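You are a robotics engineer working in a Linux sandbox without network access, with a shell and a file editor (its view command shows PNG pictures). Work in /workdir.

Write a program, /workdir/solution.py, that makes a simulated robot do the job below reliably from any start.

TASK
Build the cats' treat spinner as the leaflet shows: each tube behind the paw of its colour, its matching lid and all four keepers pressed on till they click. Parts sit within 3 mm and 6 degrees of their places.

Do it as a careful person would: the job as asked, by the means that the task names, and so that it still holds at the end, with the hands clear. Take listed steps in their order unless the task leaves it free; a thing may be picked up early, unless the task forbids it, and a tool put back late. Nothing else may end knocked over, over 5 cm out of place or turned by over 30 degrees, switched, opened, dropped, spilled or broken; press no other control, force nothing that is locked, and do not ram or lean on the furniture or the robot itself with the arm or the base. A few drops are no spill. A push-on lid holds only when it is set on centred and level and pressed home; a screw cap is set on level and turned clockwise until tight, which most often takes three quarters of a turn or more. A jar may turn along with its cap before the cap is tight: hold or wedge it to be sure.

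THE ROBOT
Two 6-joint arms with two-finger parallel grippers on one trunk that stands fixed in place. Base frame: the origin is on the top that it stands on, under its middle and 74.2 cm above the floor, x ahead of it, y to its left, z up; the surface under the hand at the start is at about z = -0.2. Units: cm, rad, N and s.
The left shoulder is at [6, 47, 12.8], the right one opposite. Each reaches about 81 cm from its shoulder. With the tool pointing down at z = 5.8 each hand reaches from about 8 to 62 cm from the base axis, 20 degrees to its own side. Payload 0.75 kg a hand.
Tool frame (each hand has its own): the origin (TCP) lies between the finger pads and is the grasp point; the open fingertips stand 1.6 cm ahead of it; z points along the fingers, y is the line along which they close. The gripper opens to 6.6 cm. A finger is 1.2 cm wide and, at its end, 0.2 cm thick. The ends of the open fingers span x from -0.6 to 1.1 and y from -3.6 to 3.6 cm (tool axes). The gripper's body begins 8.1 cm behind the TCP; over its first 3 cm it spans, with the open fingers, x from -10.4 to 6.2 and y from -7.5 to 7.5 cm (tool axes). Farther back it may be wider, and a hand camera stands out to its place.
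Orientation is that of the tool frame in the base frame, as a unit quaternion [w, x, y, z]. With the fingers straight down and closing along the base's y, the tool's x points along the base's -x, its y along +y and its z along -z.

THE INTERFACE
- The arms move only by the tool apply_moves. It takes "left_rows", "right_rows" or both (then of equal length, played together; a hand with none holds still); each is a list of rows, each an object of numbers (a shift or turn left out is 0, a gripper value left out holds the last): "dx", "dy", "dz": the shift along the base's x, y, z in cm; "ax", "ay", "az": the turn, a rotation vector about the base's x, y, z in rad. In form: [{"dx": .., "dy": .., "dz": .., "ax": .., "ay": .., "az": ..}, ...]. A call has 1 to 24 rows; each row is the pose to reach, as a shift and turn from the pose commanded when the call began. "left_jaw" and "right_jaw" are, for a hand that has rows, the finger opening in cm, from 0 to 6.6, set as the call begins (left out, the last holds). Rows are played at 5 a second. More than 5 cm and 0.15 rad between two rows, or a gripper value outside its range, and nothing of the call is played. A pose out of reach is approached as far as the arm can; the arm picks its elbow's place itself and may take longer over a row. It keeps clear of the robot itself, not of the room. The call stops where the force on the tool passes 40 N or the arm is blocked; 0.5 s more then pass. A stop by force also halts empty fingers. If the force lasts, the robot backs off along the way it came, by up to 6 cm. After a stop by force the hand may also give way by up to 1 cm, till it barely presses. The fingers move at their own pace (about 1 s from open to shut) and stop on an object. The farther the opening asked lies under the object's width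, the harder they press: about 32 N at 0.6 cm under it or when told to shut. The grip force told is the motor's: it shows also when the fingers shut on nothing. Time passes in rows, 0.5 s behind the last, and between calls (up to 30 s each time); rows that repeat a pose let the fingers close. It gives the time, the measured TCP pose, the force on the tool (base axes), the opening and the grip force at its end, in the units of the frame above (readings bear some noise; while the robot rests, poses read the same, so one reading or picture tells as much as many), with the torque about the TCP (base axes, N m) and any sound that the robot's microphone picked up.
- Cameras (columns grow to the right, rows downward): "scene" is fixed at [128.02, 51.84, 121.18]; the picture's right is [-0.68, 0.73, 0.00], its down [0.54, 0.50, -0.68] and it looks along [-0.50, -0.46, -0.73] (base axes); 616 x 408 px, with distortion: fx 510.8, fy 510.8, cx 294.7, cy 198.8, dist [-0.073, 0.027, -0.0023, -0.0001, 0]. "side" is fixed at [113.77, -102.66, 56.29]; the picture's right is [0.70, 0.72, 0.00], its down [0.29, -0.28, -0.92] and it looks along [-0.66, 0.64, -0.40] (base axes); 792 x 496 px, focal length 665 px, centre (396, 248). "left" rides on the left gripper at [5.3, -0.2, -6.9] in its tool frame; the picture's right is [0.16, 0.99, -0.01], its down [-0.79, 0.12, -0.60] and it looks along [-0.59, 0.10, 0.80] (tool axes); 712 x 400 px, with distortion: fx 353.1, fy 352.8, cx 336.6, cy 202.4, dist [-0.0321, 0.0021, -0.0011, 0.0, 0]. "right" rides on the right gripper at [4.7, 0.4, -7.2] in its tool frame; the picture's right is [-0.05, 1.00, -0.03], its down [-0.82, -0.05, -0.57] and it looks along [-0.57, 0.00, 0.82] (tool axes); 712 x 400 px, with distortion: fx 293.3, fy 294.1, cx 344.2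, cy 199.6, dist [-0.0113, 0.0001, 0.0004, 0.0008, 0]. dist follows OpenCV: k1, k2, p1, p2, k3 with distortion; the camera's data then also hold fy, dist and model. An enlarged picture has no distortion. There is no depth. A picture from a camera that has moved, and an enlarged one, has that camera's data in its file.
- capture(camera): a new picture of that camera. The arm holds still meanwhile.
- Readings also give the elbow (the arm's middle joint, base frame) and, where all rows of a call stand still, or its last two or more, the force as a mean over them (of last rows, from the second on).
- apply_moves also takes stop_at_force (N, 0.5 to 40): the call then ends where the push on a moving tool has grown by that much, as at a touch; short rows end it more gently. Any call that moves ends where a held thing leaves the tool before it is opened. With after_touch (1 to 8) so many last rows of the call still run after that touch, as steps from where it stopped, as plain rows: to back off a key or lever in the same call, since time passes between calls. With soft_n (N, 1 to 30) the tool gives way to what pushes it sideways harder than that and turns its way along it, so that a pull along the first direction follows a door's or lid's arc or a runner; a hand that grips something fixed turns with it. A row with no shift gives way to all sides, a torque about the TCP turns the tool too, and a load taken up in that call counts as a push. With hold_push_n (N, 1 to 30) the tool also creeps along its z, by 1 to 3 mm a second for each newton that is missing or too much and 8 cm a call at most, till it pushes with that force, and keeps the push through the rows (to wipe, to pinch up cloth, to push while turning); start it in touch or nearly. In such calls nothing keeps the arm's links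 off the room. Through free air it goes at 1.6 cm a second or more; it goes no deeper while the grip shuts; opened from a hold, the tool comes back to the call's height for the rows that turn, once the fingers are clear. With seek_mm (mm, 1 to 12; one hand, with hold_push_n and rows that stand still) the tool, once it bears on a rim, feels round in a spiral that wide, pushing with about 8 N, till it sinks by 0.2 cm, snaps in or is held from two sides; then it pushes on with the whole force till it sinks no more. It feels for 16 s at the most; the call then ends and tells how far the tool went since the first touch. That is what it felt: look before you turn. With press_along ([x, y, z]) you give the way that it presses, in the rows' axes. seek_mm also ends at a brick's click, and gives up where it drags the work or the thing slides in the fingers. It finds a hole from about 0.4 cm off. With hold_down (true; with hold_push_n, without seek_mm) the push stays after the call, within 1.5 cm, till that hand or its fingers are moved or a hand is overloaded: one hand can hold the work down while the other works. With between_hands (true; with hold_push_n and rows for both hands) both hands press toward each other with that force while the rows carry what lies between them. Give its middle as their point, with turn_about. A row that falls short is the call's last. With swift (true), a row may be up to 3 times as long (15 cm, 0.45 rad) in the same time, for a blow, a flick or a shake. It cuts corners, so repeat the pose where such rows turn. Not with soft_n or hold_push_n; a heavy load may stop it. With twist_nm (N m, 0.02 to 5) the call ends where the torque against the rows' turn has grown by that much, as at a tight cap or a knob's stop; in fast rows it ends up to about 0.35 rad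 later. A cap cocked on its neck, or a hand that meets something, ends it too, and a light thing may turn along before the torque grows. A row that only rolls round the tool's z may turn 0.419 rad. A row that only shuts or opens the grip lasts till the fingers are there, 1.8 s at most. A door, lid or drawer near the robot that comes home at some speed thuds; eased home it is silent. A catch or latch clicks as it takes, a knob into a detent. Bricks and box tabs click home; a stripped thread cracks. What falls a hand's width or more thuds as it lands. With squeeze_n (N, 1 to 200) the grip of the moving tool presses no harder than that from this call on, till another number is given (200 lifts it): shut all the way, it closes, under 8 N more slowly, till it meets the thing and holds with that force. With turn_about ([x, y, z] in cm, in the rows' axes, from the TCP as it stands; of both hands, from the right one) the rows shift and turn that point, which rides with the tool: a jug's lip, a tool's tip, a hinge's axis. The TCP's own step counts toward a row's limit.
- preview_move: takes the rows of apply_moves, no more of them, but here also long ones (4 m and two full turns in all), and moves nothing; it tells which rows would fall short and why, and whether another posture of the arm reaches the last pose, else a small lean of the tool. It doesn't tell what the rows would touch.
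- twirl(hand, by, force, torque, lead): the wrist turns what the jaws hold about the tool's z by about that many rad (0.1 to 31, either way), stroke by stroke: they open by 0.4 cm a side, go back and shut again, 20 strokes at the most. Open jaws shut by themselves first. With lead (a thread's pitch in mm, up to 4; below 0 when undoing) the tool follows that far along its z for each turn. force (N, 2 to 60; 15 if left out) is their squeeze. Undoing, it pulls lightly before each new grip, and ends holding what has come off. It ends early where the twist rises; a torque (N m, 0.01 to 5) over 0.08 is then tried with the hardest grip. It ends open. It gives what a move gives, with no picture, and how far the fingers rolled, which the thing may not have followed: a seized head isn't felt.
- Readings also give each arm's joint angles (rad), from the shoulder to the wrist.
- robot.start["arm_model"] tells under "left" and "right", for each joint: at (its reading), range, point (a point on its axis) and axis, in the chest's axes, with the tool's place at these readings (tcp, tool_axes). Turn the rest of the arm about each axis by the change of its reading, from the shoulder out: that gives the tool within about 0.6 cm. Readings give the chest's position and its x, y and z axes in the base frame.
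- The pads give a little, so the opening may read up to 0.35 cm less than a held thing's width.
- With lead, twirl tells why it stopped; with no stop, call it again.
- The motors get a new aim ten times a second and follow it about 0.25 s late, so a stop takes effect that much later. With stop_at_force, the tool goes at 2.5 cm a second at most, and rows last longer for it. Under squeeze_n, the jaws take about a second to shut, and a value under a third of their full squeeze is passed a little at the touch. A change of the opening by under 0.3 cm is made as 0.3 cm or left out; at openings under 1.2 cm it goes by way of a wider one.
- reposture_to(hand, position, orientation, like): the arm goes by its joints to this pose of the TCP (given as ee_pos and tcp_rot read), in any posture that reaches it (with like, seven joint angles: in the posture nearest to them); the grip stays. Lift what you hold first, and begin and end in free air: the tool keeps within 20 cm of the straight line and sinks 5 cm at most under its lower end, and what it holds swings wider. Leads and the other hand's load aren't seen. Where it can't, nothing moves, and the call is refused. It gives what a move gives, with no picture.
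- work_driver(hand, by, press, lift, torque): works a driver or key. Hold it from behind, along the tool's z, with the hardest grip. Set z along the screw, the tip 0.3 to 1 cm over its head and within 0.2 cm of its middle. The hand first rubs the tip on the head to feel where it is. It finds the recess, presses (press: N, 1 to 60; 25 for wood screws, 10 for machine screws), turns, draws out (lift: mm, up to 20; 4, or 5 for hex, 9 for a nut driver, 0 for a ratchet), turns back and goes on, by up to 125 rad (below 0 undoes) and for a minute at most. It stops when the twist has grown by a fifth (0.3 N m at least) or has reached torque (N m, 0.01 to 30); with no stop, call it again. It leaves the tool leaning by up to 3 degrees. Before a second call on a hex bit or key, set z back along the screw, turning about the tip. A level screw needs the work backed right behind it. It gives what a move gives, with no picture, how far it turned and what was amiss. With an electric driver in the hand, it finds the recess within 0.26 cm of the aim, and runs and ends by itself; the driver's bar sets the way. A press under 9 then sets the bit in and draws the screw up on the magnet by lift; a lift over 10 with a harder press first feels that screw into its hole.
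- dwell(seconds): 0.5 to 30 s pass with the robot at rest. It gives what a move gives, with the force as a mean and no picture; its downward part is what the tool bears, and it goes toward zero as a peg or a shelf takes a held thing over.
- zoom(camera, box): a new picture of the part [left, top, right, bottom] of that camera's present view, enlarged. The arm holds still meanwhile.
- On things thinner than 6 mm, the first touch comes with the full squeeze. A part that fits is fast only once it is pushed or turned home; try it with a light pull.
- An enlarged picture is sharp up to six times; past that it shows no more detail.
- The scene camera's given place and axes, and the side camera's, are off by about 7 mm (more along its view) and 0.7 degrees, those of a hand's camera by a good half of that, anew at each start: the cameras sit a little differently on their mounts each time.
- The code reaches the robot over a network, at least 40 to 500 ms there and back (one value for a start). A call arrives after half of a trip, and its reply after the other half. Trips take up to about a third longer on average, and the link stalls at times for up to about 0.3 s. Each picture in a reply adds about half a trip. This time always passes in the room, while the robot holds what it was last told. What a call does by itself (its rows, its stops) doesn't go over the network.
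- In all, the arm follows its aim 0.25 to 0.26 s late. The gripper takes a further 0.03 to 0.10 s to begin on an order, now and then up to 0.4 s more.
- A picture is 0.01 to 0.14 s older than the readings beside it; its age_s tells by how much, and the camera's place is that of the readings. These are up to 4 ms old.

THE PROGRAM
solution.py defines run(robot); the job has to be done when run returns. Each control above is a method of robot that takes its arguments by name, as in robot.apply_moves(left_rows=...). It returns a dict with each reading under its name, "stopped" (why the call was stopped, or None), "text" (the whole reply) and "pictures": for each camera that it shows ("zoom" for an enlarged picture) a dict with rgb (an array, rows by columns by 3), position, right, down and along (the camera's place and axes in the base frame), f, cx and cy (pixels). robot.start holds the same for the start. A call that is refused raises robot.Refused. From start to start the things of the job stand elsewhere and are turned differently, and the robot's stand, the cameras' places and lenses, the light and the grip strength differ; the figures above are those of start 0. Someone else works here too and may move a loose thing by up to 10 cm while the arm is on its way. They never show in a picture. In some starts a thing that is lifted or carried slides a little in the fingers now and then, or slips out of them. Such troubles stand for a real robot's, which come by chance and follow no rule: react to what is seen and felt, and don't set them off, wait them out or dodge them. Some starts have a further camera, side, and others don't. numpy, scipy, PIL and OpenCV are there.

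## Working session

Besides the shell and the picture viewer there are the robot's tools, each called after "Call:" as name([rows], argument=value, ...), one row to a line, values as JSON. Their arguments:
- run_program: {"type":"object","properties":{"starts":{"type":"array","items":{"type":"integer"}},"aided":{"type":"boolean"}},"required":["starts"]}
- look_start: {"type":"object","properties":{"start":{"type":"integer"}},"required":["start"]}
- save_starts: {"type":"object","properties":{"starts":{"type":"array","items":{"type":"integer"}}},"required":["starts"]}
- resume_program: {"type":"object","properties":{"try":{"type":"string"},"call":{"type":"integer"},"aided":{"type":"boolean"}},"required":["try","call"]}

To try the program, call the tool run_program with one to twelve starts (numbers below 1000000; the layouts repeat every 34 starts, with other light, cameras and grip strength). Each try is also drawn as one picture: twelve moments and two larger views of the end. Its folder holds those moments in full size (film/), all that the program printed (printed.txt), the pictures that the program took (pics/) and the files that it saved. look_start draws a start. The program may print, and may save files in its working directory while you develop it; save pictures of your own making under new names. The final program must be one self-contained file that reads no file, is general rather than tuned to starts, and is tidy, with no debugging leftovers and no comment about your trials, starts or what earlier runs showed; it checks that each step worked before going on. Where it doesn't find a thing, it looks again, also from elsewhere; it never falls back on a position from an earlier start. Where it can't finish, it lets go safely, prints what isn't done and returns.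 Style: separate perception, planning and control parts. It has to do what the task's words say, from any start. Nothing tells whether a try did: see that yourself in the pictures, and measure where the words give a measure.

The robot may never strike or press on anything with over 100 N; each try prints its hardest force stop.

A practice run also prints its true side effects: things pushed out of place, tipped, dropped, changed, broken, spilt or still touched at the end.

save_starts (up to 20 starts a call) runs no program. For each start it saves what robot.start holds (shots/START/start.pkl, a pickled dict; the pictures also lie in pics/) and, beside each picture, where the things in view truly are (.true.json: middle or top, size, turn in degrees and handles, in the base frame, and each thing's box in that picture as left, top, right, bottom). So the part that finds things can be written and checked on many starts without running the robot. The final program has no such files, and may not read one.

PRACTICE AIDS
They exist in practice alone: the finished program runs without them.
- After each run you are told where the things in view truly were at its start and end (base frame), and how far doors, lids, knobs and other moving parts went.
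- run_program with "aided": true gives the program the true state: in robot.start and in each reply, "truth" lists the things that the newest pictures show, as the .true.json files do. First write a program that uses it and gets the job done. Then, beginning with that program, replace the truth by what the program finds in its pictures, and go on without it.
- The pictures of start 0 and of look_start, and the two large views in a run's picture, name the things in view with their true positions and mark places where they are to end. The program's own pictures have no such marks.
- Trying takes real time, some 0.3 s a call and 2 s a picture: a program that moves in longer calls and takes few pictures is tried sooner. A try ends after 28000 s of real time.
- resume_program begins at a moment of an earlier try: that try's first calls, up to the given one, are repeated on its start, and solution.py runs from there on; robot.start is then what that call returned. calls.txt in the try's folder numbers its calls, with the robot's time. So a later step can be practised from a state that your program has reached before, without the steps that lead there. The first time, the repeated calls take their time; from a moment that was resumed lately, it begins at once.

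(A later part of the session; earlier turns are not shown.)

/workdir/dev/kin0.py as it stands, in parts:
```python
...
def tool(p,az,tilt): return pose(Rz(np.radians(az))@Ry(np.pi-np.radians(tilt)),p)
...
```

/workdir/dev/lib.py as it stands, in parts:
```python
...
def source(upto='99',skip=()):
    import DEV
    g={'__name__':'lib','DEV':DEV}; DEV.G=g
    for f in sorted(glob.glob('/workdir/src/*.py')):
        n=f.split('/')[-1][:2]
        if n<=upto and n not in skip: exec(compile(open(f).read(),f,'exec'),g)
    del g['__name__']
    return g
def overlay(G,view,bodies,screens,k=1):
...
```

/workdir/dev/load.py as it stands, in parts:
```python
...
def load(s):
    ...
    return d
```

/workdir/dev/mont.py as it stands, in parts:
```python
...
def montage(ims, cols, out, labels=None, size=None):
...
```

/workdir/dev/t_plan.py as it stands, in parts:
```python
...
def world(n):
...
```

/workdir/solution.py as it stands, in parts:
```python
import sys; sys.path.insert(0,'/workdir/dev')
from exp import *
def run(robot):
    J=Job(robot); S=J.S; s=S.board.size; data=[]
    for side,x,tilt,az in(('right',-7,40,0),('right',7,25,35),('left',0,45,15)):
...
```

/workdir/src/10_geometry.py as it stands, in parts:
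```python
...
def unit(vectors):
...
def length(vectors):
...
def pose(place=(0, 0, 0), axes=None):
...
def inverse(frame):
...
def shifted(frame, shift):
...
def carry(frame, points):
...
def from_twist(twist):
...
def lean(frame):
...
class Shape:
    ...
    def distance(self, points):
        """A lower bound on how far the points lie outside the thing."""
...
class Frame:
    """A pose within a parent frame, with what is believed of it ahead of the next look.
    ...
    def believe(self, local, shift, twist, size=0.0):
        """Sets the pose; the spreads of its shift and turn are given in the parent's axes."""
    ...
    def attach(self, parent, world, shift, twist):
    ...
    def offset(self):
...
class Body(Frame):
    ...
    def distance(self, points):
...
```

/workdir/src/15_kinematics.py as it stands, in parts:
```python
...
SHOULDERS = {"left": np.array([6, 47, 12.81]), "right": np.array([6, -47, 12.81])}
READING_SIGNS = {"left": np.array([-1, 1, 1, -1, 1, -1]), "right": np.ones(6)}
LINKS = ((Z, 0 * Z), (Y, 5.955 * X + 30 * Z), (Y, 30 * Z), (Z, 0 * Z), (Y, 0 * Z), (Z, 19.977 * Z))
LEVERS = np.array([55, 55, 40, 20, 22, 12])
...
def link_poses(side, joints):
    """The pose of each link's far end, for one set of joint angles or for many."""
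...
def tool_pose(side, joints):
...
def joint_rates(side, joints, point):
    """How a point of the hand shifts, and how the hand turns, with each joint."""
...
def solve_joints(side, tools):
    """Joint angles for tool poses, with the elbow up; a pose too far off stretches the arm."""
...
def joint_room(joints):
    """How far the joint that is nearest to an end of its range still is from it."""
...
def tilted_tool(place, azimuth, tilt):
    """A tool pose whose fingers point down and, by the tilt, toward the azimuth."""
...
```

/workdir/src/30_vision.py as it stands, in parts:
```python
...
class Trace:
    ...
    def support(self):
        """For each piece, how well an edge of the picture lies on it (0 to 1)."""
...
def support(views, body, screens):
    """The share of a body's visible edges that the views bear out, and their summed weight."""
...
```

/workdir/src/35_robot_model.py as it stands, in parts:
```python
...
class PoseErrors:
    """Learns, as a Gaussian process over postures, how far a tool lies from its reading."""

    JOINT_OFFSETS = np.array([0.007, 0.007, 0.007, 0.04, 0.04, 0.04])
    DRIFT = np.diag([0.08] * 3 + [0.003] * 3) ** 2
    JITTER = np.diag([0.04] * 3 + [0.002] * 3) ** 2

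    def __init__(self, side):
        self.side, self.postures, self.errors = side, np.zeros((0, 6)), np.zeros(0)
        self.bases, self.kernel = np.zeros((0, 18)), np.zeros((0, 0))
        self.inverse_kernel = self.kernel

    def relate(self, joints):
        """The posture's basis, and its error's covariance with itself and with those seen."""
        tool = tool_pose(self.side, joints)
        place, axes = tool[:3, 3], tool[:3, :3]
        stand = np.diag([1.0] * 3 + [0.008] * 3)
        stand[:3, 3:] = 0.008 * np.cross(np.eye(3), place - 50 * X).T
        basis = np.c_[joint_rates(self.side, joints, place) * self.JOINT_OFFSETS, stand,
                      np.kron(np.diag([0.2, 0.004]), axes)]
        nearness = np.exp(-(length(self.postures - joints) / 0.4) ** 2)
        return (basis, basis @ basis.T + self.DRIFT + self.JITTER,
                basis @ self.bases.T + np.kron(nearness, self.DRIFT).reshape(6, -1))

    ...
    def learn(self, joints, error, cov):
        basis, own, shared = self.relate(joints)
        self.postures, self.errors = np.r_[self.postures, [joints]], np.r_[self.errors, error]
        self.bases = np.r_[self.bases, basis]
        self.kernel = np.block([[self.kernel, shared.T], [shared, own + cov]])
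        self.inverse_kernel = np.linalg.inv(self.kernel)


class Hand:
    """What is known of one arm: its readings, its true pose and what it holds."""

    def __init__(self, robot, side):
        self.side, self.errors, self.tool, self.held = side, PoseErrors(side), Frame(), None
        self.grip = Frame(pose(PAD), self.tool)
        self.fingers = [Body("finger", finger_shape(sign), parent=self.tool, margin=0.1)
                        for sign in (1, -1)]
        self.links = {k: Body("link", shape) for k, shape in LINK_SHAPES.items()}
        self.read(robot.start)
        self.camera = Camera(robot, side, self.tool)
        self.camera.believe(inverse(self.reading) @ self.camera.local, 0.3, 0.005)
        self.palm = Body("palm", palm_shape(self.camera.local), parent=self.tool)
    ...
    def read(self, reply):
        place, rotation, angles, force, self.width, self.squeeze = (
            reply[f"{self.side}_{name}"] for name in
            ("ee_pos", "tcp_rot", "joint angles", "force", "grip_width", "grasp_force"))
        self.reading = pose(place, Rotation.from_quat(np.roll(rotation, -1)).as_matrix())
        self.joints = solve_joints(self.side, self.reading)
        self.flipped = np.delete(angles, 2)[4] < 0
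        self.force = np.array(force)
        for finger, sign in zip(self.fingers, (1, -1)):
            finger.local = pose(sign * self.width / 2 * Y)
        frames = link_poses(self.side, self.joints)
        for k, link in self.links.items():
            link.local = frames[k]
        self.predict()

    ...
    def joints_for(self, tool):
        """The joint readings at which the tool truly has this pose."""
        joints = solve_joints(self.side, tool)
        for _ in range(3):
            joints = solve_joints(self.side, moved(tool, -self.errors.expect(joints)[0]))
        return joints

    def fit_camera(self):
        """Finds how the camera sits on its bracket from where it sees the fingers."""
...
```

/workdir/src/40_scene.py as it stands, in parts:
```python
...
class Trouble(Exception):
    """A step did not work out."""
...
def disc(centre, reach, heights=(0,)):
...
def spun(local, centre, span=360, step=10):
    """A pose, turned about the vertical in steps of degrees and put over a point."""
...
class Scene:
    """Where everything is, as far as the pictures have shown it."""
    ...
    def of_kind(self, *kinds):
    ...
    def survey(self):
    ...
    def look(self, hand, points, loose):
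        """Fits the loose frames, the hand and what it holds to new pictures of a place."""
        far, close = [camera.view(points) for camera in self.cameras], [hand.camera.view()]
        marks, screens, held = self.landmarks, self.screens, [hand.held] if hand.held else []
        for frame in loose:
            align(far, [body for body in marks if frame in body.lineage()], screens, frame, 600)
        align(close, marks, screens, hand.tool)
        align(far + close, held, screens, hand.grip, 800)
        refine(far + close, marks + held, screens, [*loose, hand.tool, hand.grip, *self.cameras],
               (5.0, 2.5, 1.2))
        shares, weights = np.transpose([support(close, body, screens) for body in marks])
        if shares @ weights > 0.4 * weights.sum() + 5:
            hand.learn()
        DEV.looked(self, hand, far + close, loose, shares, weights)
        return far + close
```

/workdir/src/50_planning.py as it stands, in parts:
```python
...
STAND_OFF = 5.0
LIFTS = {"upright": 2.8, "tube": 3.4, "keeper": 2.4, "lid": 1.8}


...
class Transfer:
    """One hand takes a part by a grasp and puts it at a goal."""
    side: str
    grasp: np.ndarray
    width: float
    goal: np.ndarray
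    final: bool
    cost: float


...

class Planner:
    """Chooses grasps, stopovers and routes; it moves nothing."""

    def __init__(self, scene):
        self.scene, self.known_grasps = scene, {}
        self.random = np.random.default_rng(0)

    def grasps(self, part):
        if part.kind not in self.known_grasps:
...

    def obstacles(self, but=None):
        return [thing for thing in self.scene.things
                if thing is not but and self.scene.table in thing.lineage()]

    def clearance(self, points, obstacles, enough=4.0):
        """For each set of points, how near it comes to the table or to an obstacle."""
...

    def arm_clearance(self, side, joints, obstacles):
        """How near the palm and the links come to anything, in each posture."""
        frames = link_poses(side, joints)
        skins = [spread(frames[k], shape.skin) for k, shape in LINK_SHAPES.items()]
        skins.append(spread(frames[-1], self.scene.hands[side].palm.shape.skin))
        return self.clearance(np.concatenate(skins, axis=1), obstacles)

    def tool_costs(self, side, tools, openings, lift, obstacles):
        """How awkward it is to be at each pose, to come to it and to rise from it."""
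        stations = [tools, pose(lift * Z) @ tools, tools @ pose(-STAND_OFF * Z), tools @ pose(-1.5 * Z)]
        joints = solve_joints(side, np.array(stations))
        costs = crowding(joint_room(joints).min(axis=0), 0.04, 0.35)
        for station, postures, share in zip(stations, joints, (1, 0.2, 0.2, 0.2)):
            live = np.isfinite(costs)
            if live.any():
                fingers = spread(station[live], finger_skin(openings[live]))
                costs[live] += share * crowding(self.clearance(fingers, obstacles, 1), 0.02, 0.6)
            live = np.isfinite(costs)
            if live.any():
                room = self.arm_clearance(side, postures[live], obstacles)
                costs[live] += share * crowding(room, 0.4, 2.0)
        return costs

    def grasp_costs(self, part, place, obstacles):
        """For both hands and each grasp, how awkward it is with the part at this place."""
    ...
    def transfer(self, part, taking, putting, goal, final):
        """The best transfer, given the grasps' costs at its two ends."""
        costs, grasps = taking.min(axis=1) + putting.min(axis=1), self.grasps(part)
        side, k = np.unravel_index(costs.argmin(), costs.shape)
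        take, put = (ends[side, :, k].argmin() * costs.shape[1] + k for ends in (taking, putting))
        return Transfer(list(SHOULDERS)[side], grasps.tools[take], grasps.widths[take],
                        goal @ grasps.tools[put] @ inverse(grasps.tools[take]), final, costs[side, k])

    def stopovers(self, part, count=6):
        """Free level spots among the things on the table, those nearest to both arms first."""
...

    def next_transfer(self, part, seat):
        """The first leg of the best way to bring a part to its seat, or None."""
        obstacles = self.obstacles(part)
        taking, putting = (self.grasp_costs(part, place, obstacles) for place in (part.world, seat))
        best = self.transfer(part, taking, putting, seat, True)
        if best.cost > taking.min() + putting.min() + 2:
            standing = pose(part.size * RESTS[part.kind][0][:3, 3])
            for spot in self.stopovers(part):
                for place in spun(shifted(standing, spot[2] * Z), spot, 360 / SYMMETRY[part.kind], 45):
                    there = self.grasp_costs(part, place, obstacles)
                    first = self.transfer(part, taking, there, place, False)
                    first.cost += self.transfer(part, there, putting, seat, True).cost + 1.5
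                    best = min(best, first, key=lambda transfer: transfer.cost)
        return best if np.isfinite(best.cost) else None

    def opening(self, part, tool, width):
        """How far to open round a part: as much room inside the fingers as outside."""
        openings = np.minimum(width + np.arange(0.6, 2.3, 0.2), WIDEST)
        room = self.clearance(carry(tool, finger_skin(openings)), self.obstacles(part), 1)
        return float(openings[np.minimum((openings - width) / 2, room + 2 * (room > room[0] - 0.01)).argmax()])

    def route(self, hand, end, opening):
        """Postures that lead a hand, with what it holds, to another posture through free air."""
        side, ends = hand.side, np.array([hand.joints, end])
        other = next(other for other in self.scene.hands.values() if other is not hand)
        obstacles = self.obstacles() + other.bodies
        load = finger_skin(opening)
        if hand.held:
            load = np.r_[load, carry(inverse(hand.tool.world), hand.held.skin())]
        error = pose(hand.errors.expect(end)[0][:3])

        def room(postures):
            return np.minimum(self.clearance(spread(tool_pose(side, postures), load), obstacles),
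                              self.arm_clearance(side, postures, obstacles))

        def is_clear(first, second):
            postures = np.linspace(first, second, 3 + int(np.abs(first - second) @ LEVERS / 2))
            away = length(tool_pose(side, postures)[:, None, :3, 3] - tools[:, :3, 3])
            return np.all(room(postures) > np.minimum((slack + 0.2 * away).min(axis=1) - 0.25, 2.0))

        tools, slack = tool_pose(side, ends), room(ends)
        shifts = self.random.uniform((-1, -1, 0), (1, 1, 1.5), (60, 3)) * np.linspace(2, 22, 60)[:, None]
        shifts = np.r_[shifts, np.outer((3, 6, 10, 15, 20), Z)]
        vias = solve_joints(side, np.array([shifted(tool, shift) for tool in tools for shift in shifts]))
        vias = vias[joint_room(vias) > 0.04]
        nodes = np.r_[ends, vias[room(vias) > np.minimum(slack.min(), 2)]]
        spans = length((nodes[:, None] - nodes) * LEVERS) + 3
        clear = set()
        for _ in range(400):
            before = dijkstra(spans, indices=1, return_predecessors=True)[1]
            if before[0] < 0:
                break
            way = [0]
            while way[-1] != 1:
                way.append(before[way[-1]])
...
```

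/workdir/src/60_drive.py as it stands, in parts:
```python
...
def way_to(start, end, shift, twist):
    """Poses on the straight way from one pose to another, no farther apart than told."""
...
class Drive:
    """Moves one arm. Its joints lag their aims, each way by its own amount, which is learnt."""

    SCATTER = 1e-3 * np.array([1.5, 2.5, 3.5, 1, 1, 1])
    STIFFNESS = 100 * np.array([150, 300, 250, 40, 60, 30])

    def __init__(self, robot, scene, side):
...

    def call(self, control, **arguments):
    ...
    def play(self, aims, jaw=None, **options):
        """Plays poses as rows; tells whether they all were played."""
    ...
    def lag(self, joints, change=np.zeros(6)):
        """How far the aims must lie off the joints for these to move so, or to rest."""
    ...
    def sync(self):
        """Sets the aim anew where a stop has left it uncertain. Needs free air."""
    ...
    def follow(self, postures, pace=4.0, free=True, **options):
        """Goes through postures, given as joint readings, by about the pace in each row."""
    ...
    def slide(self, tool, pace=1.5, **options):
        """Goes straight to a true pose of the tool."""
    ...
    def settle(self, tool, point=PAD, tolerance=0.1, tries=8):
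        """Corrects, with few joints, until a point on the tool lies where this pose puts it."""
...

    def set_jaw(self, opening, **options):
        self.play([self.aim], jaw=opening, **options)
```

```bash
cd /workdir && R=$(ls -d runs/*|tail -1); grep -v ^adopt $R/log.txt | cut -c1-220
```

```text
   > 2.8 apply_moves {'left_rows': 10} [33.48  8.32 31.36] F [ 1.8 -2.3 -1.3] w 6.6 left hand out of reach, approached as far as the arm can: row 10 (row 10: joint 5 at its end (1 is at the shoulder); short by 1.4 cm and
size 1.07
right [ 56.54 -14.35   2.2 ] [ 0.57  0.56  1.58  0.    0.3  -0.  ]
  look 1 t=51 own 0.71/247 tool [ 0.69 -0.15 -0.6  -0.71 -2.41  2.73] board [0.93 0.87 0.74]
q [ 0.58  0.59  1.5  -0.03  0.37 -0.01]
0 lag [ -0.76 -18.64  -6.19  14.36  -3.07 -13.82] tau [ 0.13 -0.28 -0.94 -0.05 -0.48 -0.06] F [2.5 1.8 0. ] moved [ 0.06  0.02  0.   -0.11 -0.37 -0.1 ]
  look 2 t=61 own 0.82/82 tool [ 0.3  -0.05 -0.01  0.16  0.49  0.02]
4 lag [  0.32 -10.29   0.09   4.75   5.64  -8.82] tau [-0.12 -2.17 -1.94 -0.01 -0.74  0.02] F [2.  1.1 3.3] moved [ 0.05  0.02  0.    0.14 -0.19 -0.22]
8 lag [ -0.29  -2.04   6.64   9.19  13.67 -10.77] tau [-0.13 -4.19 -3.21 -0.01 -1.3   0.03] F [1.6 0.8 6.3] moved [ 0.04  0.02  0.    0.   -0.23 -0.16]
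12 lag [ 0.38  6.48 12.03  5.15 24.1  -8.72] tau [-0.12 -6.78 -6.26 -0.02 -2.55  0.03] F [6.4 4.  9.9] moved [ 0.04  0.01  0.    0.14 -0.19 -0.22]
16 lag [ -0.05  15.95  16.34   9.43  33.14 -10.35] tau [-0.11 -9.12 -8.45 -0.06 -3.34  0.01] F [ 8.9  5.6 13.6] moved [-0.   -0.02  0.    0.   -0.23 -0.16]
20 lag [ 1.64 25.63 22.23 -5.97 37.86  3.42] tau [  0.09 -10.43  -8.1   -0.02  -3.23   0.01] F [ 4.1  2.9 15.8] moved [-0.07 -0.05  0.02  0.13  0.08 -0.1 ]
24 lag [ 0.18 33.88 28.72  6.58 45.09 -8.01] tau [ -0.12 -12.3  -10.02  -0.09  -4.05  -0.01] F [ 6.7  4.1 18.4] moved [-0.08 -0.06  0.02 -0.07  0.01 -0.17]
  look 3 t=75 own 0.82/81 tool [ 0.31 -0.05  0.01 -0.    0.5  -0.09]
12 lag [ 1.28  9.9   9.85 -0.88 13.74  0.64] tau [ 0.05 -5.95 -4.32  0.04 -1.71  0.06] F [1.2 1.  9.1] moved [-0.12 -0.11 -0.   -0.18  0.21 -0.05]
0 lag [  0.97 -14.51 -10.91  -4.15  -0.07   3.42] tau [ 0.47 -0.13 -0.83  0.06 -0.39  0.01] F [ 2.2  2.4 -0.1] moved [-0.01  0.02  0.11  0.21 -0.31  0.04]
right [42.75 -8.49  2.2 ] [ 0.69  0.51  1.57  0.41  0.78 -0.98]
  look 4 t=86 own 0.77/211 tool [ 0.    0.16 -0.13 -0.81  0.11 -0.17] board [0.94 0.85 0.83]
q [ 0.7   0.54  1.48  0.35  0.84 -0.96]
0 lag [  2.35 -19.08 -10.05  -3.78  -2.02   4.49] tau [ 0.29 -0.1   0.21  0.08  0.14 -0.  ] F [-1.2 -0.4  0.2] moved [ 0.02  0.01 -0.01  0.16 -0.01  0.  ]
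  look 5 t=96 own 0.79/115 tool [ 0.12 -0.06  0.01  0.08  0.17 -0.02]
4 lag [  1.44 -11.49  -4.8   -6.44   4.25   1.14] tau [ 0.22 -2.37 -2.35  0.35 -0.71  0.01] F [2.3 2.9 4.1] moved [ 0.06  0.04  0.01  0.17 -0.15 -0.11]
8 lag [-0.07 -4.02  0.91 -6.06  7.77  0.89] tau [ 0.35 -3.75 -2.74  0.53 -0.64  0.02] F [0.6 1.6 6.6] moved [ 0.05  0.04  0.01 -0.02 -0.35  0.09]
12 lag [ -0.04   2.98   6.7  -10.96  10.65   2.27] tau [-0.21 -5.39 -4.41  0.57 -1.3   0.07] F [3.  2.8 9.3] moved [ 0.05  0.04  0.01 -0.04 -0.36  0.18]
16 lag [ -0.64  11.59   9.5  -14.64  17.37   4.49] tau [ 0.08 -7.49 -6.51  0.94 -1.92  0.05] F [ 5.   5.4 12.9] moved [ 0.04  0.03  0.01 -0.05 -0.55  0.3 ]
20 lag [ -0.64  18.93  14.97 -19.53  20.62   4.38] tau [ 0.2  -8.38 -6.89  1.04 -1.94  0.04] F [ 4.3  5.  14.5] moved [ 0.04  0.03  0.02 -0.05 -0.55  0.3 ]
24 lag [ -1.43  26.35  20.29 -21.6   24.64   1.97] tau [ 0.57 -9.25 -6.59  1.17 -1.49  0.08] F [ 1.4  3.2 16.5] moved [ 0.04  0.03  0.02 -0.13 -0.63  0.28]
  look 6 t=110 own 0.78/112 tool [ 0.14 -0.07  0.04 -0.03  0.1  -0.08]
12 lag [-1.37  4.38  5.38 -4.73  9.91 -2.77] tau [ 0.13 -5.09 -4.26  0.62 -1.2  -0.02] F [2.9 3.2 8.8] moved [ 0.01 -0.02  0.01 -0.28 -0.43  0.16]
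0 lag [  0.2  -18.17  -9.43  -0.03  -2.34  -0.07] tau [-0.04 -0.17 -0.53  0.01 -0.25  0.  ] F [1.3 1.2 0.2] moved [-0.02  0.06  0.04  0.07 -0.08 -0.01]
left [ 49.63 -11.41   2.2 ] [-1.    1.03  0.72  0.38  0.66 -0.54]
  look 7 t=130 own 0.71/300 tool [ 1.04  0.37 -0.04  0.47  2.37 -1.51] board [0.92 0.84 0.86]
q [-1.    1.05  0.67  0.42  0.64 -0.54]
0 lag [  0.31 -22.31  -9.18   3.28  -5.62  -1.82] tau [ 0.14 -0.04  0.33  0.07  0.4   0.06] F [-1.2  1.9  0.5] moved [ 0.01 -0.03  0.09 -0.01 -0.04 -0.04]
  look 8 t=140 own 0.75/240 tool [ 0.02 -0.02  0.12 -0.16 -0.01 -0.02]
4 lag [  0.63 -13.56   1.25   6.49  -3.65  -6.72] tau [ 0.63 -1.59  0.24  0.1   0.87 -0.03] F [-5.   8.3  3.1] moved [-0.09 -0.02  0.01  0.12  0.34 -0.01]
8 lag [-0.04 -3.7  10.71  2.51 -3.79 -9.58] tau [ 0.61 -4.76 -2.17  0.43 -0.09  0.06] F [-2.4  4.7  7.2] moved [-0.06  0.12 -0.01  0.5   0.47  0.13]
12 lag [ 0.07  8.86 12.33 -1.87  7.97 -2.35] tau [ 0.37 -6.7  -3.18  0.45 -0.38 -0.01] F [-3.7  5.9  9.8] moved [-0.11  0.13 -0.02  0.22  0.73  0.35]
16 lag [ 0.27 18.4  20.18 -5.58 16.61 -5.02] tau [ 1.04 -9.7  -5.56  0.76 -1.44 -0.05] F [-0.5  3.1 13.3] moved [-0.13  0.11 -0.03  0.27  0.71  0.26]
20 lag [  0.58  27.18  29.27 -13.65  23.15  -1.51] tau [  0.36 -12.87  -8.23   0.97  -2.8    0.02] F [ 2.4 -2.2 17. ] moved [-0.11  0.13 -0.04  0.32  0.69  0.4 ]
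24 lag [  0.07  37.34  36.83 -15.86  29.99   1.05] tau [  0.32 -14.21  -8.9    1.02  -2.88  -0.02] F [ 1.7 -1.5 19. ] moved [-0.11  0.16 -0.04  0.2   0.94  0.61]
  look 9 t=154 own 0.75/237 tool [ 0.03 -0.04  0.07 -0.22 -0.11  0.07]
12 lag [ 0.23  2.07 29.08  4.31 -8.17 -9.23] tau [ 0.45 -7.55 -2.87  0.48  0.38  0.01] F [-7.2 10.8 11.9] moved [-0.09  0.14 -0.02  0.52  0.94  0.48]
0 lag [  0.88 -27.31   5.11   5.96 -16.57  -5.98] tau [ 0.53  0.66  1.76 -0.08  1.53 -0.  ] F [-5.6  8.8  0.4] moved [ 0.04 -0.08  0.2   0.1  -0.04  0.04]
```

```bash
cd /workdir && python3 - <<'EOF'
import re
def sub(f,a,b):
    s=open(f).read(); assert s.count(a)==1,(f,a,s.count(a)); open(f,'w').write(s.replace(a,b))
f='src/35_robot_model.py'
sub(f,'''    JOINT_OFFSETS = np.array([0.007, 0.007, 0.007, 0.04, 0.04, 0.04])
''','''    JOINT_OFFSETS = np.repeat((0.007, 0.04), 3)
    STAND_OFFSETS = np.repeat((1.0, 0.008), 3)
    MOUNT_OFFSETS = np.repeat((0.2, 0.004), 3)
''')
sub(f,'''        self.side, self.postures, self.errors = side, np.zeros((0, 6)), np.zeros(0)
        self.bases, self.kernel = np.zeros((0, 18)), np.zeros((0, 0))
        self.inverse_kernel = self.kernel
''','''        self.side, self.seen, self.errors = side, np.zeros((0, 6)), np.zeros(0)
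        self.bases, self.kernel = np.zeros((0, 18)), np.zeros((0, 0))
        self.inverse_kernel = self.kernel
        self.offsets, self.stand, self.mount = np.zeros(6), pose(), pose()
''')
sub(f,'''        stand = np.diag([1.0] * 3 + [0.008] * 3)
        stand[:3, 3:] = 0.008 * np.cross(np.eye(3), place - 50 * X).T
        basis = np.c_[joint_rates(self.side, joints, place) * self.JOINT_OFFSETS, stand,
                      np.kron(np.diag([0.2, 0.004]), axes)]
        nearness = np.exp(-(length(self.postures - joints) / 0.4) ** 2)
''','''        stand = np.eye(6)
        stand[:3, 3:] = np.cross(np.eye(3), place - WORK_CENTRE).T
        basis = np.c_[joint_rates(self.side, joints, place) * self.JOINT_OFFSETS,
                      stand * self.STAND_OFFSETS, np.kron(np.eye(2), axes) * self.MOUNT_OFFSETS]
        nearness = np.exp(-(length(self.seen - joints) / 0.4) ** 2)
''')
sub(f,'''        self.postures, self.errors = np.r_[self.postures, [joints]], np.r_[self.errors, error]
''','''        self.seen, self.errors = np.r_[self.seen, [joints]], np.r_[self.errors, error]
''')
sub(f,'''        self.inverse_kernel = np.linalg.inv(self.kernel)
''','''        self.inverse_kernel = np.linalg.inv(self.kernel)
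        joint, stand, mount = (self.inverse_kernel @ self.errors @ self.bases).reshape(3, 6)
        self.offsets = joint * self.JOINT_OFFSETS
        self.stand = pose(WORK_CENTRE) @ from_twist(stand * self.STAND_OFFSETS) @ pose(-WORK_CENTRE)
        self.mount = from_twist(mount * self.MOUNT_OFFSETS)

    def tools(self, postures):
        """The true tool poses at many joint readings, by the steady part of the errors."""
        return self.stand @ tool_pose(self.side, postures + self.offsets) @ self.mount

    def postures(self, tools):
        """The joint readings for many true tool poses, by the steady part of the errors."""
        return (solve_joints(self.side, inverse(self.stand) @ tools @ inverse(self.mount))
                - self.offsets)
''')
sub(f,'''        place, rotation, angles, force, self.width, self.squeeze = (
            reply[f"{self.side}_{name}"] for name in
            ("ee_pos", "tcp_rot", "joint angles", "force", "grip_width", "grasp_force"))
''','''        place, rotation, self.width = (
            reply[f"{self.side}_{name}"] for name in ("ee_pos", "tcp_rot", "grip_width"))
''')
sub(f,'''        self.flipped = np.delete(angles, 2)[4] < 0
        self.force = np.array(force)
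''','')
sub(f,'''        joints = solve_joints(self.side, tool)
        for _ in range(3):''','''        joints = self.errors.postures(tool)
        for _ in range(2):''')
sub('src/15_kinematics.py','READING_SIGNS =','WORK_CENTRE = 50 * X\nREADING_SIGNS =')

f='src/50_planning.py'
sub(f,'''LIFTS = {"upright": 2.8, "tube": 3.4, "keeper": 2.4, "lid": 1.8}
''','''DEPTHS = {"upright": BOARD_TOP - SOCKET_FLOOR, "tube": SLOT_DEPTH + 0.3, "keeper": TONGUE_SIZE[2],
          "lid": LID_DEPTH}
LIFTS = {kind: depth + 2 for kind, depth in DEPTHS.items()}
''')
sub(f,'''    side: str
    grasp''','''    part: Body
    side: str
    grasp''')
sub(f,'''    def arm_clearance(self, side, joints, obstacles):
        """How near the palm and the links come to anything, in each posture."""
        frames = link_poses(side, joints)
        skins = [spread(frames[k], shape.skin) for k, shape in LINK_SHAPES.items()]
        skins.append(spread(frames[-1], self.scene.hands[side].palm.shape.skin))
''','''    def arm_clearance(self, side, postures, obstacles):
        """How near the palm and the links come to anything, in each posture."""
        hand, frames = self.scene.hands[side], link_poses(side, postures)
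        skins = [spread(frames[k], shape.skin) for k, shape in LINK_SHAPES.items()]
        skins.append(spread(hand.errors.tools(postures), hand.palm.shape.skin))
''')
sub(f,"joints = solve_joints(side, np.array(stations))","joints = self.scene.hands[side].errors.postures(np.array(stations))")
sub(f,"Transfer(list(SHOULDERS)[side]","Transfer(part, list(SHOULDERS)[side]")
s=open(f).read()
a=s.index('    def next_transfer'); b=s.index('    def opening')
s=s[:a]+'''    def next_transfer(self, parts, seat):
        """The first leg of the best way to bring one of the parts to a seat."""
        putting = self.grasp_costs(parts[0], seat, self.obstacles(*parts))
        takings = {part: self.grasp_costs(part, part.world, self.obstacles(part)) for part in parts}
        best = cheapest(self.transfer(part, takings[part], putting, seat, True) for part in parts)
        part = min(parts, key=lambda part: takings[part].min())
        taking, obstacles = takings[part], self.obstacles(part)
        DEV.note('plan', part.kind, 'take', taking.min(axis=(1, 2)), 'put', putting.min(axis=(1, 2)), 'direct', best.cost)
        if best.cost > taking.min() + putting.min() + 2:
            standing = pose(part.size * RESTS[part.kind][0][:3, 3])
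            for spot in self.stopovers(part):
                for place in spun(shifted(standing, spot[2] * Z), spot, 360 / SYMMETRY[part.kind], 45):
                    there = self.grasp_costs(part, place, obstacles)
                    first = self.transfer(part, taking, there, place, False)
                    first.cost += self.transfer(part, there, putting, seat, True).cost + 1.5
                    best = cheapest([best, first])
        if np.isinf(best.cost):
            raise Trouble(f"no hand can bring the {part.kind} to its seat")
        return best

'''+s[b:]
s=s.replace('''    def obstacles(self, but=None):
        return [thing for thing in self.scene.things
                if thing is not but and''','''    def obstacles(self, *but):
        return [thing for thing in self.scene.things
                if thing not in but and''')
s=s.replace('''class Planner:''','''def cheapest(transfers):
    return min(transfers, key=lambda transfer: transfer.cost)


class Planner:''')
a=s.index('        error = pose(hand.errors'); b=s.index('        spans = length((nodes')
s=s[:a]+'''
        def room(postures):
            return np.minimum(self.clearance(spread(hand.errors.tools(postures), load), obstacles),
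                              self.arm_clearance(side, postures, obstacles))

        def is_clear(first, second):
            postures = np.linspace(first, second, 4 + int(np.abs(first - second) @ LEVERS / 2))
            away = length(hand.errors.tools(postures)[:, None, :3, 3] - tools[:, :3, 3])
            return np.all(room(postures) > np.minimum((slack + 0.3 * away).min(axis=1) - 0.3, 2.5))

        tools, slack = hand.errors.tools(ends), room(ends)
        shifts = self.random.uniform((-1, -1, 0), (1, 1, 1.5), (60, 3))
        shifts = np.r_[shifts * np.linspace(2, 22, 60)[:, None], np.outer((3, 6, 10, 15, 20), Z)]
        vias = hand.errors.postures([shifted(tool, shift) for tool in tools for shift in shifts])
        vias = vias[joint_room(vias) > 0.04]
        nodes = np.r_[ends, vias[room(vias) > np.minimum(slack.min(), 2.5)]]
'''+s[b:]
open(f,'w').write(s)

f='src/60_drive.py'
sub(f,"[150, 300, 250, 40, 60, 30]","[225, 225, 225, 60, 72, 30]")
sub(f,'''    def set_jaw(''','''    def press(self, point, force, steps=5):
        """Pushes through a point with a growing force and eases off; tells whether it clicked."""
        start, hold = self.hand.joints, carry(inverse(self.hand.tool.world), point)
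        strain = force @ joint_rates(self.side, start, carry(self.hand.reading, hold))[:3] / self.STIFFNESS
        origin = self.hand.reading
        for share in np.r_[np.linspace(0, 1, steps + 1)[1:]]:
            sunk = (carry(self.hand.reading, hold) - carry(origin, hold)) @ unit(force)
            joints = solve_joints(self.side, shifted(origin, sunk * unit(force)))
            aim = tool_pose(self.side, joints + self.lag(joints, strain) + share * strain)
            done = self.play(way_to(self.aim, aim, 0.25, 0.1) + [aim])
            DEV.note('  press', share * length(force), self.reply[self.side + '_force'], carry(self.hand.reading, hold) - carry(origin, hold))
            clicked = "click" in self.reply["text"]
            if clicked or not done:
                break
        self.relax()
        return clicked

    def relax(self):
        """Brings the aim to where the arm is, so that it bears on nothing."""
        if self.aim_is_sure:
            self.follow([self.hand.joints], free=False)

    def set_jaw(''')
EOF
cat > src/70_skills.py <<'EOF'
# ======================================================================================
# Control: handling the parts
# ======================================================================================

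PARKED = {side: solve_joints(side, tilted_tool((30, 55 * sign, 33), 10 * sign * DEG, 10 * DEG))
          for side, sign in (("left", 1), ("right", -1))}
AIMING = {"upright": 0.08, "tube": 0.1, "keeper": 0.1, "lid": 0.1}


class Skills:
    """The motions of the job. Each looks or feels whether it worked, or raises Trouble."""

    def __init__(self, robot, scene, planner):
        self.scene, self.planner = scene, planner
        self.drives = {side: Drive(robot, scene, side) for side in SHOULDERS}

    def get_ready(self):
        """Lifts the hands out of the cameras' way and finds how their own cameras sit."""
        for side, drive in self.drives.items():
            hand = drive.hand
            drive.slide(shifted(hand.reading, (33 - hand.reading[2, 3]) * Z), 3, free=False)
            drive.follow([PARKED[side]], free=False)
            drive.sync()
            for opening in (4, 2, WIDEST):
                drive.set_jaw(opening)
                hand.fit_camera()

    def go(self, drive, posture, jaw=None):
        drive.sync()
        route = self.planner.route(drive.hand, posture, max(drive.hand.width, jaw or 0))
        if not drive.follow(route, jaw=jaw):
            raise Trouble(f"the {drive.side} arm was stopped on its way")

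    def park(self, but=None):
        for side, drive in self.drives.items():
            if drive is not but and length(drive.hand.joints - PARKED[side]) > 0.2:
                self.go(drive, PARKED[side])

    def travel(self, drive, tool, jaw=None):
        self.park(but=drive)
        self.go(drive, drive.hand.joints_for(tool), jaw)

    def watch(self, hand, place, *parts):
        """Looks at a place, allowing for the small shifts that touching things brings."""
        scene, loose = self.scene, list(parts)
        for base in scene.of_kind("board", "tray"):
            if base.distance(np.r_[place[:2], base.place[2]]) < 1:
                base.believe(base.local, (0.15, 0.15, 0.02), (0, 0, 0.012))
                loose.insert(0, base)
        hand.grip.believe(hand.grip.local, (0.22, 0.08, 0.22), (0.035, 0.09, 0.035))
        return scene.look(hand, disc(place, 8, (0, 16)), loose)

    def grip(self, transfer):
        """Comes up to a part by sight and shuts the fingers on it."""
        part, drive = transfer.part, self.drives[transfer.side]
        hand = drive.hand
        DEV.note('GRIP', part.kind, part.shape.tone, transfer.side, 'tilt', np.arccos(-transfer.grasp[2, 2]) / DEG, 'w', transfer.width, transfer.grasp[:3, 3], transfer.cost, transfer.final)
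        self.travel(drive, part.world @ transfer.grasp @ pose(-STAND_OFF * Z), WIDEST)
        for spread in (0.3, 0.08):
            part.believe(part.local, (spread, spread, 0.05), (0.03, 0.03, 0.2 * spread))
            self.watch(hand, part.place, part)
            opening = self.planner.opening(part, part.world @ transfer.grasp, transfer.width)
            drive.slide(part.world @ transfer.grasp @ pose(-3 * Z), jaw=opening)
        drive.settle(part.world @ transfer.grasp @ pose(-3 * Z), tolerance=0.15)
        drive.slide(part.world @ transfer.grasp, 1, free=False)
        drive.settle(part.world @ transfer.grasp, tries=4)
        drive.set_jaw(0)
        DEV.note('  width', hand.width, transfer.width, 'open', opening)
        if abs(hand.width + 0.12 - transfer.width) > 0.35:
            self.back_off(drive, opening)
            raise Trouble(f"the fingers missed the {part.kind}")
        return drive

    def back_off(self, drive, opening):
        drive.set_jaw(opening)
        drive.slide(drive.hand.tool.world @ pose(-STAND_OFF * Z), 1)

    def pick(self, transfer):
        drive, part = self.grip(transfer), transfer.part
        hand = drive.hand
        hand.grip.believe(pose(PAD), 0, 0)
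        part.attach(hand.grip, hand.tool.world @ inverse(transfer.grasp), 0, 0)
        hand.held = part
        drive.slide(shifted(hand.tool.world, LIFTS[part.kind] * Z), 0.6)
        self.watch(hand, part.place)
        return drive

    def bring(self, drive, goal, pace, tolerance=None):
        """Moves the held part straight to a pose; with a tolerance, through free air."""
        hand = drive.hand
        hold = inverse(hand.tool.world) @ hand.held.world
        drive.slide(goal @ inverse(hold), pace, free=bool(tolerance))
        if tolerance:
            drive.settle(goal @ inverse(hold), hold[:3, 3], tolerance)

    def hover(self, drive, goal, height, tolerance):
        """Brings the held part, by sight, to a height over its goal."""
        hand, part = drive.hand, drive.hand.held
        for _ in range(4):
            before = carry(inverse(goal.world), part.place)
            self.watch_goal(hand, goal)
            surprise = length(carry(inverse(goal.world), part.place) - before)
            near = before[2] < height + 0.6 and surprise < 1.5 * tolerance
            self.bring(drive, goal.world @ pose((height + 0.2 * (not near)) * Z), 0.7, tolerance * (2 - near))
            if near:
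                break

    def watch_goal(self, hand, goal):
        base, loose = goal.parent, []
        if base in self.scene.of_kind("tube"):
            base.believe(base.local, (0.08, 0.03, 0.02), (0.08, 0.004, 0.015))
            loose.append(base)
        if base in self.scene.of_kind("upright"):
            base.believe(base.local, 0.02, (0.006, 0.01, 0.01))
            loose.append(base)
        self.watch(hand, goal.place, *loose)
        DEV.miss(self.scene, hand, goal)

    def release(self, drive, parent):
        hand, part = drive.hand, drive.hand.held
        hand.held = None
        part.attach(parent, part.world, 0.2, 0.04)
        self.back_off(drive, self.planner.opening(part, hand.tool.world, hand.width + 0.15))
        self.watch(hand, part.place, part)
        DEV.note('  RELEASED', part.local[:3, 3] / part.size, lean(part.local) / DEG, DEV.true(self.scene, part))

    def carry_to(self, drive, goal):
        hand = drive.hand
        above = shifted(goal.world, LIFTS[hand.held.kind] * Z)
        self.travel(drive, above @ inverse(hand.held.world) @ hand.tool.world)

    def set_down(self, drive, goal):
        self.carry_to(drive, goal)
        self.watch_goal(drive.hand, goal)
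        self.bring(drive, shifted(goal.world, 0.6 * Z), 1, 0.2)
        self.bring(drive, shifted(goal.world, -0.3 * Z), 0.25)
        drive.relax()
        self.release(drive, self.scene.table)

    def insert(self, drive, goal):
        """Puts the held part into its seat; tells whether it clicked."""
        hand, part = drive.hand, drive.hand.held
        depth = part.size * DEPTHS[part.kind]
        self.carry_to(drive, goal)
        for attempt in range(4):
            self.hover(drive, goal, depth + 0.4, AIMING[part.kind])
            self.bring(drive, goal.world @ pose((depth - 0.8) * Z), 0.25)
            DEV.miss(self.scene, hand, goal)
            if carry(inverse(goal.world), part.place)[2] < depth - 0.3:
                break
            self.bring(drive, goal.world @ pose((depth + 0.6) * Z), 0.5)
        self.bring(drive, goal.world @ pose(-0.2 * Z), 0.3)
        self.watch_goal(hand, goal)
        clicked = False
        if part.kind in ("keeper", "lid"):
            clicked = drive.press(part.place, -30 * goal.world[:3, 2], 6)
            self.watch_goal(hand, goal)
        drive.relax()
        self.release(drive, goal.parent)
        return clicked
EOF
cat > src/80_job.py <<'EOF'
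# ======================================================================================
# The job
# ======================================================================================

@dataclass(eq=False)
class Seat:
    """A place for a part: on the board, or on the part in another seat."""
    kind: str
    tone: str
    offset: np.ndarray
    base: "Seat" = None
    part: Body = None


class Job:
    def __init__(self, robot):
        self.scene = Scene(robot)
        self.planner = Planner(self.scene)
        self.skills = Skills(robot, self.scene, self.planner)
        self.seats = []

    def prepare(self):
        self.skills.get_ready()
        self.scene.survey()
        axle = SOCKET_FLOOR + UPRIGHT_SIZE[2] - SLOT_DEPTH + PIN_RADIUS
        uprights = [Seat("upright", "wood", (k - 1.5) * PITCH * X + SOCKET_FLOOR * Z) for k in range(4)]
        tubes = [Seat("tube", colour, (k - 1) * PITCH * X + axle * Z) for k, colour in enumerate(self.scene.paws)]
        for row in (uprights, tubes):
            row.sort(key=lambda seat: -length(self.frame(seat).place - SHOULDERS["right"]))
        keepers = [Seat("keeper", "dark", UPRIGHT_SIZE[2] * Z, seat) for seat in uprights]
        lids = [Seat("lid", seat.tone, (TUBE_HEIGHT - AXLE_HEIGHT - LID_DEPTH) * Z, seat) for seat in tubes]
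        self.seats = uprights + tubes + keepers + lids

    def frame(self, seat):
        board = self.scene.board
        return Frame(pose(board.size * seat.offset), seat.base.part if seat.base else board)

    def fill(self, seat):
        parts = [part for part in self.scene.of_kind(seat.kind)
                 if part.parent is self.scene.table and part.shape.tone == seat.tone]
        frame = self.frame(seat)
        transfer = self.planner.next_transfer(parts, frame.world)
        parent = frame.parent if transfer.final else self.scene.table
        goal = Frame(inverse(parent.world) @ transfer.goal, parent)
        drive = self.skills.pick(transfer)
        if transfer.final:
            self.skills.insert(drive, goal)
            seat.part = transfer.part
        else:
            self.skills.set_down(drive, goal)

    def work(self):
        for seat in self.seats:
            while not seat.part:
                DEV.checkpoint(self)
                self.fill(seat)
        self.skills.park()


def run(robot):
    job = Job(robot)
    job.prepare()
    job.work()
EOF
cat > dev/DEV.py <<'EOF'
import numpy as np, cv2, sys, os, time, pickle, traceback, glob
cv2.setNumThreads(1); np.set_printoptions(precision=2,suppress=True,linewidth=200)
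G=None; quiet=False; count=0; verbose=False; truth=None; T0=time.time(); simt=0; calls=0; robot=None
N={'spinner board':'board','slotted upright':'upright','treat tube':'tube','black keeper':'keeper','tube lid':'lid'}
def note(*a):
    if not quiet: print(*[round(float(x),2) if isinstance(x,(float,np.floating)) else x for x in a])
def extra(r):
    return ' | '.join(l for l in r['text'].split('\n') if not l.startswith(('t:','left_','right_','chest','left joints allow','right joints allow')))
def called(drive,control,args):
    global truth,simt
    r=drive.reply; truth=r.get('truth',truth); simt=r['t']; e=extra(r)
    if e or verbose: note('   >',calls,r['t'],control,{k:(len(v) if 'rows' in k else v) for k,v in args.items() if k not in('position','orientation','like')},drive.hand.reading[:3,3],'F',r[drive.side+'_force'],'w',drive.hand.width,e)
def true(scene,body):
    if not truth: return ''
    tb=[t for t in truth if t['name']=='spinner board']; c=[t for t in truth if N.get(t['name'])==body.kind]
    if not tb or not c: return ''
    tb=tb[0]; off=scene.board.centre-tb['centre']; t=min(c,key=lambda t:np.linalg.norm(body.centre-off-t['centre']))
    return f"TRUE err {body.centre-off-t['centre']} tilt {t['tilt']} foot,top {(np.array(t['foot_top_z'])-tb['foot_top_z'][0])/tb['size'][0]*27}"
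def miss(scene,hand,goal):
    e=G['to_twist'](G['inverse'](goal.world)@hand.held.world)
    note('  part-goal',e[:3],e[3:]*57,'grip',G['to_twist'](G['pose'](-G['PAD'])@hand.grip.local)*[1,1,1,57,57,57],'base lean',G['lean'](goal.world)*57,true(scene,hand.held))
def looked(scene,hand,views,loose,shares,weights):
    global count
    from lib import overlay,montage
    count+=1; bodies=scene.landmarks+([hand.held] if hand.held else [])
    focus=[b for b in loose if hasattr(b,'shape')]+([hand.held] if hand.held else [])
    note(f'  look {count} c{calls} t={simt:.0f} own {shares@weights/max(weights.sum(),1e-6):.2f}/{weights.sum():.0f} tool',hand.tool.offset()[:3],*[f"{b.kind} {np.array([G['support']([v],b,scene.screens)[0] for v in views])}"+(f" moved {np.linalg.norm(b.offset()[:3]):.2f}" if np.linalg.norm(b.offset()[:3])>.1 else '') for b in focus])
    os.makedirs('look',exist_ok=True)
    montage([overlay(G,v,bodies,scene.screens) for v in views],3,f'look/{count:03d}.jpg')
def drawn(scene,views,name):
    global count
    from lib import overlay,montage
    count+=1; os.makedirs('look',exist_ok=True); note('  drawn',count,name)
    montage([overlay(G,v,scene.things,scene.screens) for v in views],3,f'look/{count:03d}.jpg')
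class Proxy:
    def __init__(s,r): s._r=r; s.start=r.start; s.Refused=r.Refused
    def __getattr__(s,n):
        f=getattr(s._r,n)
        def g(**k):
            global calls,truth
            calls+=1; r=f(**k); truth=r.get('truth',truth); return r
        return g
class P(pickle.Pickler):
    def persistent_id(s,o): return 'robot' if o is robot else None
class U(pickle.Unpickler):
    def persistent_load(s,i): return robot
def checkpoint(job):
    if robot is None: return
    os.makedirs('ckpt',exist_ok=True); P(open(f'ckpt/{calls}.pkl','wb')).dump(job); note(f'== ckpt {calls} t={simt:.0f} real {time.time()-T0:.0f}')
def main(r,built,resume=None,hook=None):
    global G,robot,calls
    G=vars(built); robot=Proxy(r); out=sys.stdout; sys.stdout=open('log.txt','w',1)
    try:
        if resume:
            calls=resume[1]; job=U(open(glob.glob(f'/workdir/runs/{resume[0]:03d}_*/ckpt/{calls}.pkl')[0],'rb')).load()
            if hook: hook(job)
            else: job.work()
        elif hook: hook(robot)
        else: built.run(robot)
    except Exception: print(traceback.format_exc())
    note(f'END calls {calls} real {time.time()-T0:.0f} cpu {time.process_time():.0f}')
EOF
cat > dev/build.py <<'EOF'
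"""build.py dev [run call] | final"""
import glob,sys,re
src='\n\n'.join(open(f).read() for f in sorted(glob.glob('/workdir/src/*.py')))
open('/workdir/dev/built.py','w').write(src.replace('import cv2\n','import cv2, DEV\n',1))
if sys.argv[1]=='final':
    open('/workdir/solution.py','w').write(''.join(l for l in src.splitlines(True) if not l.lstrip().startswith('DEV.')))
elif sys.argv[1]=='dev':
    res=tuple(map(int,sys.argv[2:4])) or None
    open('/workdir/solution.py','w').write(f"import sys; sys.path.insert(0,'/workdir/dev')\nimport DEV, built\ndef run(robot): DEV.main(robot,built,{res})\n")
EOF
cat > dev/ed.py <<'EOF'
import glob
def F(n): return glob.glob(f'/workdir/src/{n}_*.py')[0]
def sub(n,a,b):
    s=open(F(n)).read(); assert s.count(a)==1,(n,a,s.count(a)); open(F(n),'w').write(s.replace(a,b))
def span(n,a,b,new):
    s=open(F(n)).read(); assert s.count(a)==1,(n,a,s.count(a)); i=s.index(a); j=s.index(b,i+1) if b else len(s); open(F(n),'w').write(s[:i]+new+s[j:])
EOF
cd dev && python3 - <<'EOF'
from ed import *
sub(40,'''        DEV.looked(self, hand, far + close, loose, shares, weights)
''','''        DEV.looked(self, hand, far + close, loose, shares, weights)
        for body in loose + held:
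            if body.kind != "tray" and support(far + close, body, screens)[0] < 0.3:
                raise Trouble(f"the {body.kind} is not where it should be")
''')
EOF
python3 build.py dev
```

```text
(no output)
```

Call:
run_program(starts=[2022], aided=true)

```text
start 2022: the program ran to its end; ended at 177 s after 128 calls; force stops 0; side effects: paws upright0 is still touched; picture: runs/017_start2022/film.png
truly, at the start (base frame, cm): spinner board middle [50.3, -11.2, 1.3], turned 157.0 degrees; slotted upright middle [42.8, -51.2, 7.3], turned -95.0 degrees; slotted upright middle [43.4, -44.4, 7.3], turned 86.0 degrees; slotted upright middle [44.1, -37.6, 7.3], turned -95.0 degrees; slotted upright middle [44.7, -30.9, 7.3], turned -95.0 degrees; treat tube middle [44.1, 11.3, 5.7], turned 144.0 degrees; treat tube middle [46.4, 28.3, 5.7], turned 112.0 degrees; treat tube middle [47.8, 19.5, 5.7], turned 162.0 degrees; black keeper middle [55.0, -52.3, 2.1], turned 85.0 degrees; black keeper middle [55.6, -45.5, 2.1], turned 85.0 degrees; black keeper middle [56.2, -38.8, 2.1], turned 85.0 degrees; black keeper middle [55.3, -34.0, 2.0], turned -103.0 degrees; tube lid middle [58.6, 23.6, 1.1], turned -105.0 degrees; tube lid middle [59.3, 14.0, 1.1], turned -81.0 degrees; tube lid middle [58.2, 30.6, 1.1], turned 122.0 degrees; treat spinner leaflet middle [22.3, 1.0, 12.5], turned 93.0 degrees
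truly, at the end (base frame, cm): spinner board middle [50.3, -11.2, 1.3], turned 157.0 degrees; slotted upright middle [42.7, -51.2, 11.1], turned -95.0 degrees; slotted upright middle [43.4, -44.4, 7.3], turned 86.0 degrees; slotted upright middle [53.6, -12.7, 7.7], turned -23.0 degrees; slotted upright middle [60.5, -15.6, 7.7], turned -23.0 degrees; treat tube middle [44.1, 11.3, 5.7], turned 144.0 degrees; treat tube middle [46.4, 28.3, 5.7], turned 112.0 degrees; treat tube middle [47.8, 19.5, 5.7], turned 162.0 degrees; black keeper middle [55.0, -52.3, 2.1], turned 85.0 degrees; black keeper middle [55.6, -45.5, 2.1], turned 85.0 degrees; black keeper middle [56.2, -38.8, 2.1], turned 85.0 degrees; black keeper middle [55.3, -34.0, 2.0], turned -103.0 degrees; tube lid middle [58.6, 23.6, 1.1], turned -105.0 degrees; tube lid middle [59.3, 14.0, 1.1], turned -81.0 degrees; tube lid middle [58.2, 30.6, 1.1], turned 122.0 degrees; treat spinner tray middle [49.6, -41.6, 1.1], turned 85.0 degrees
```

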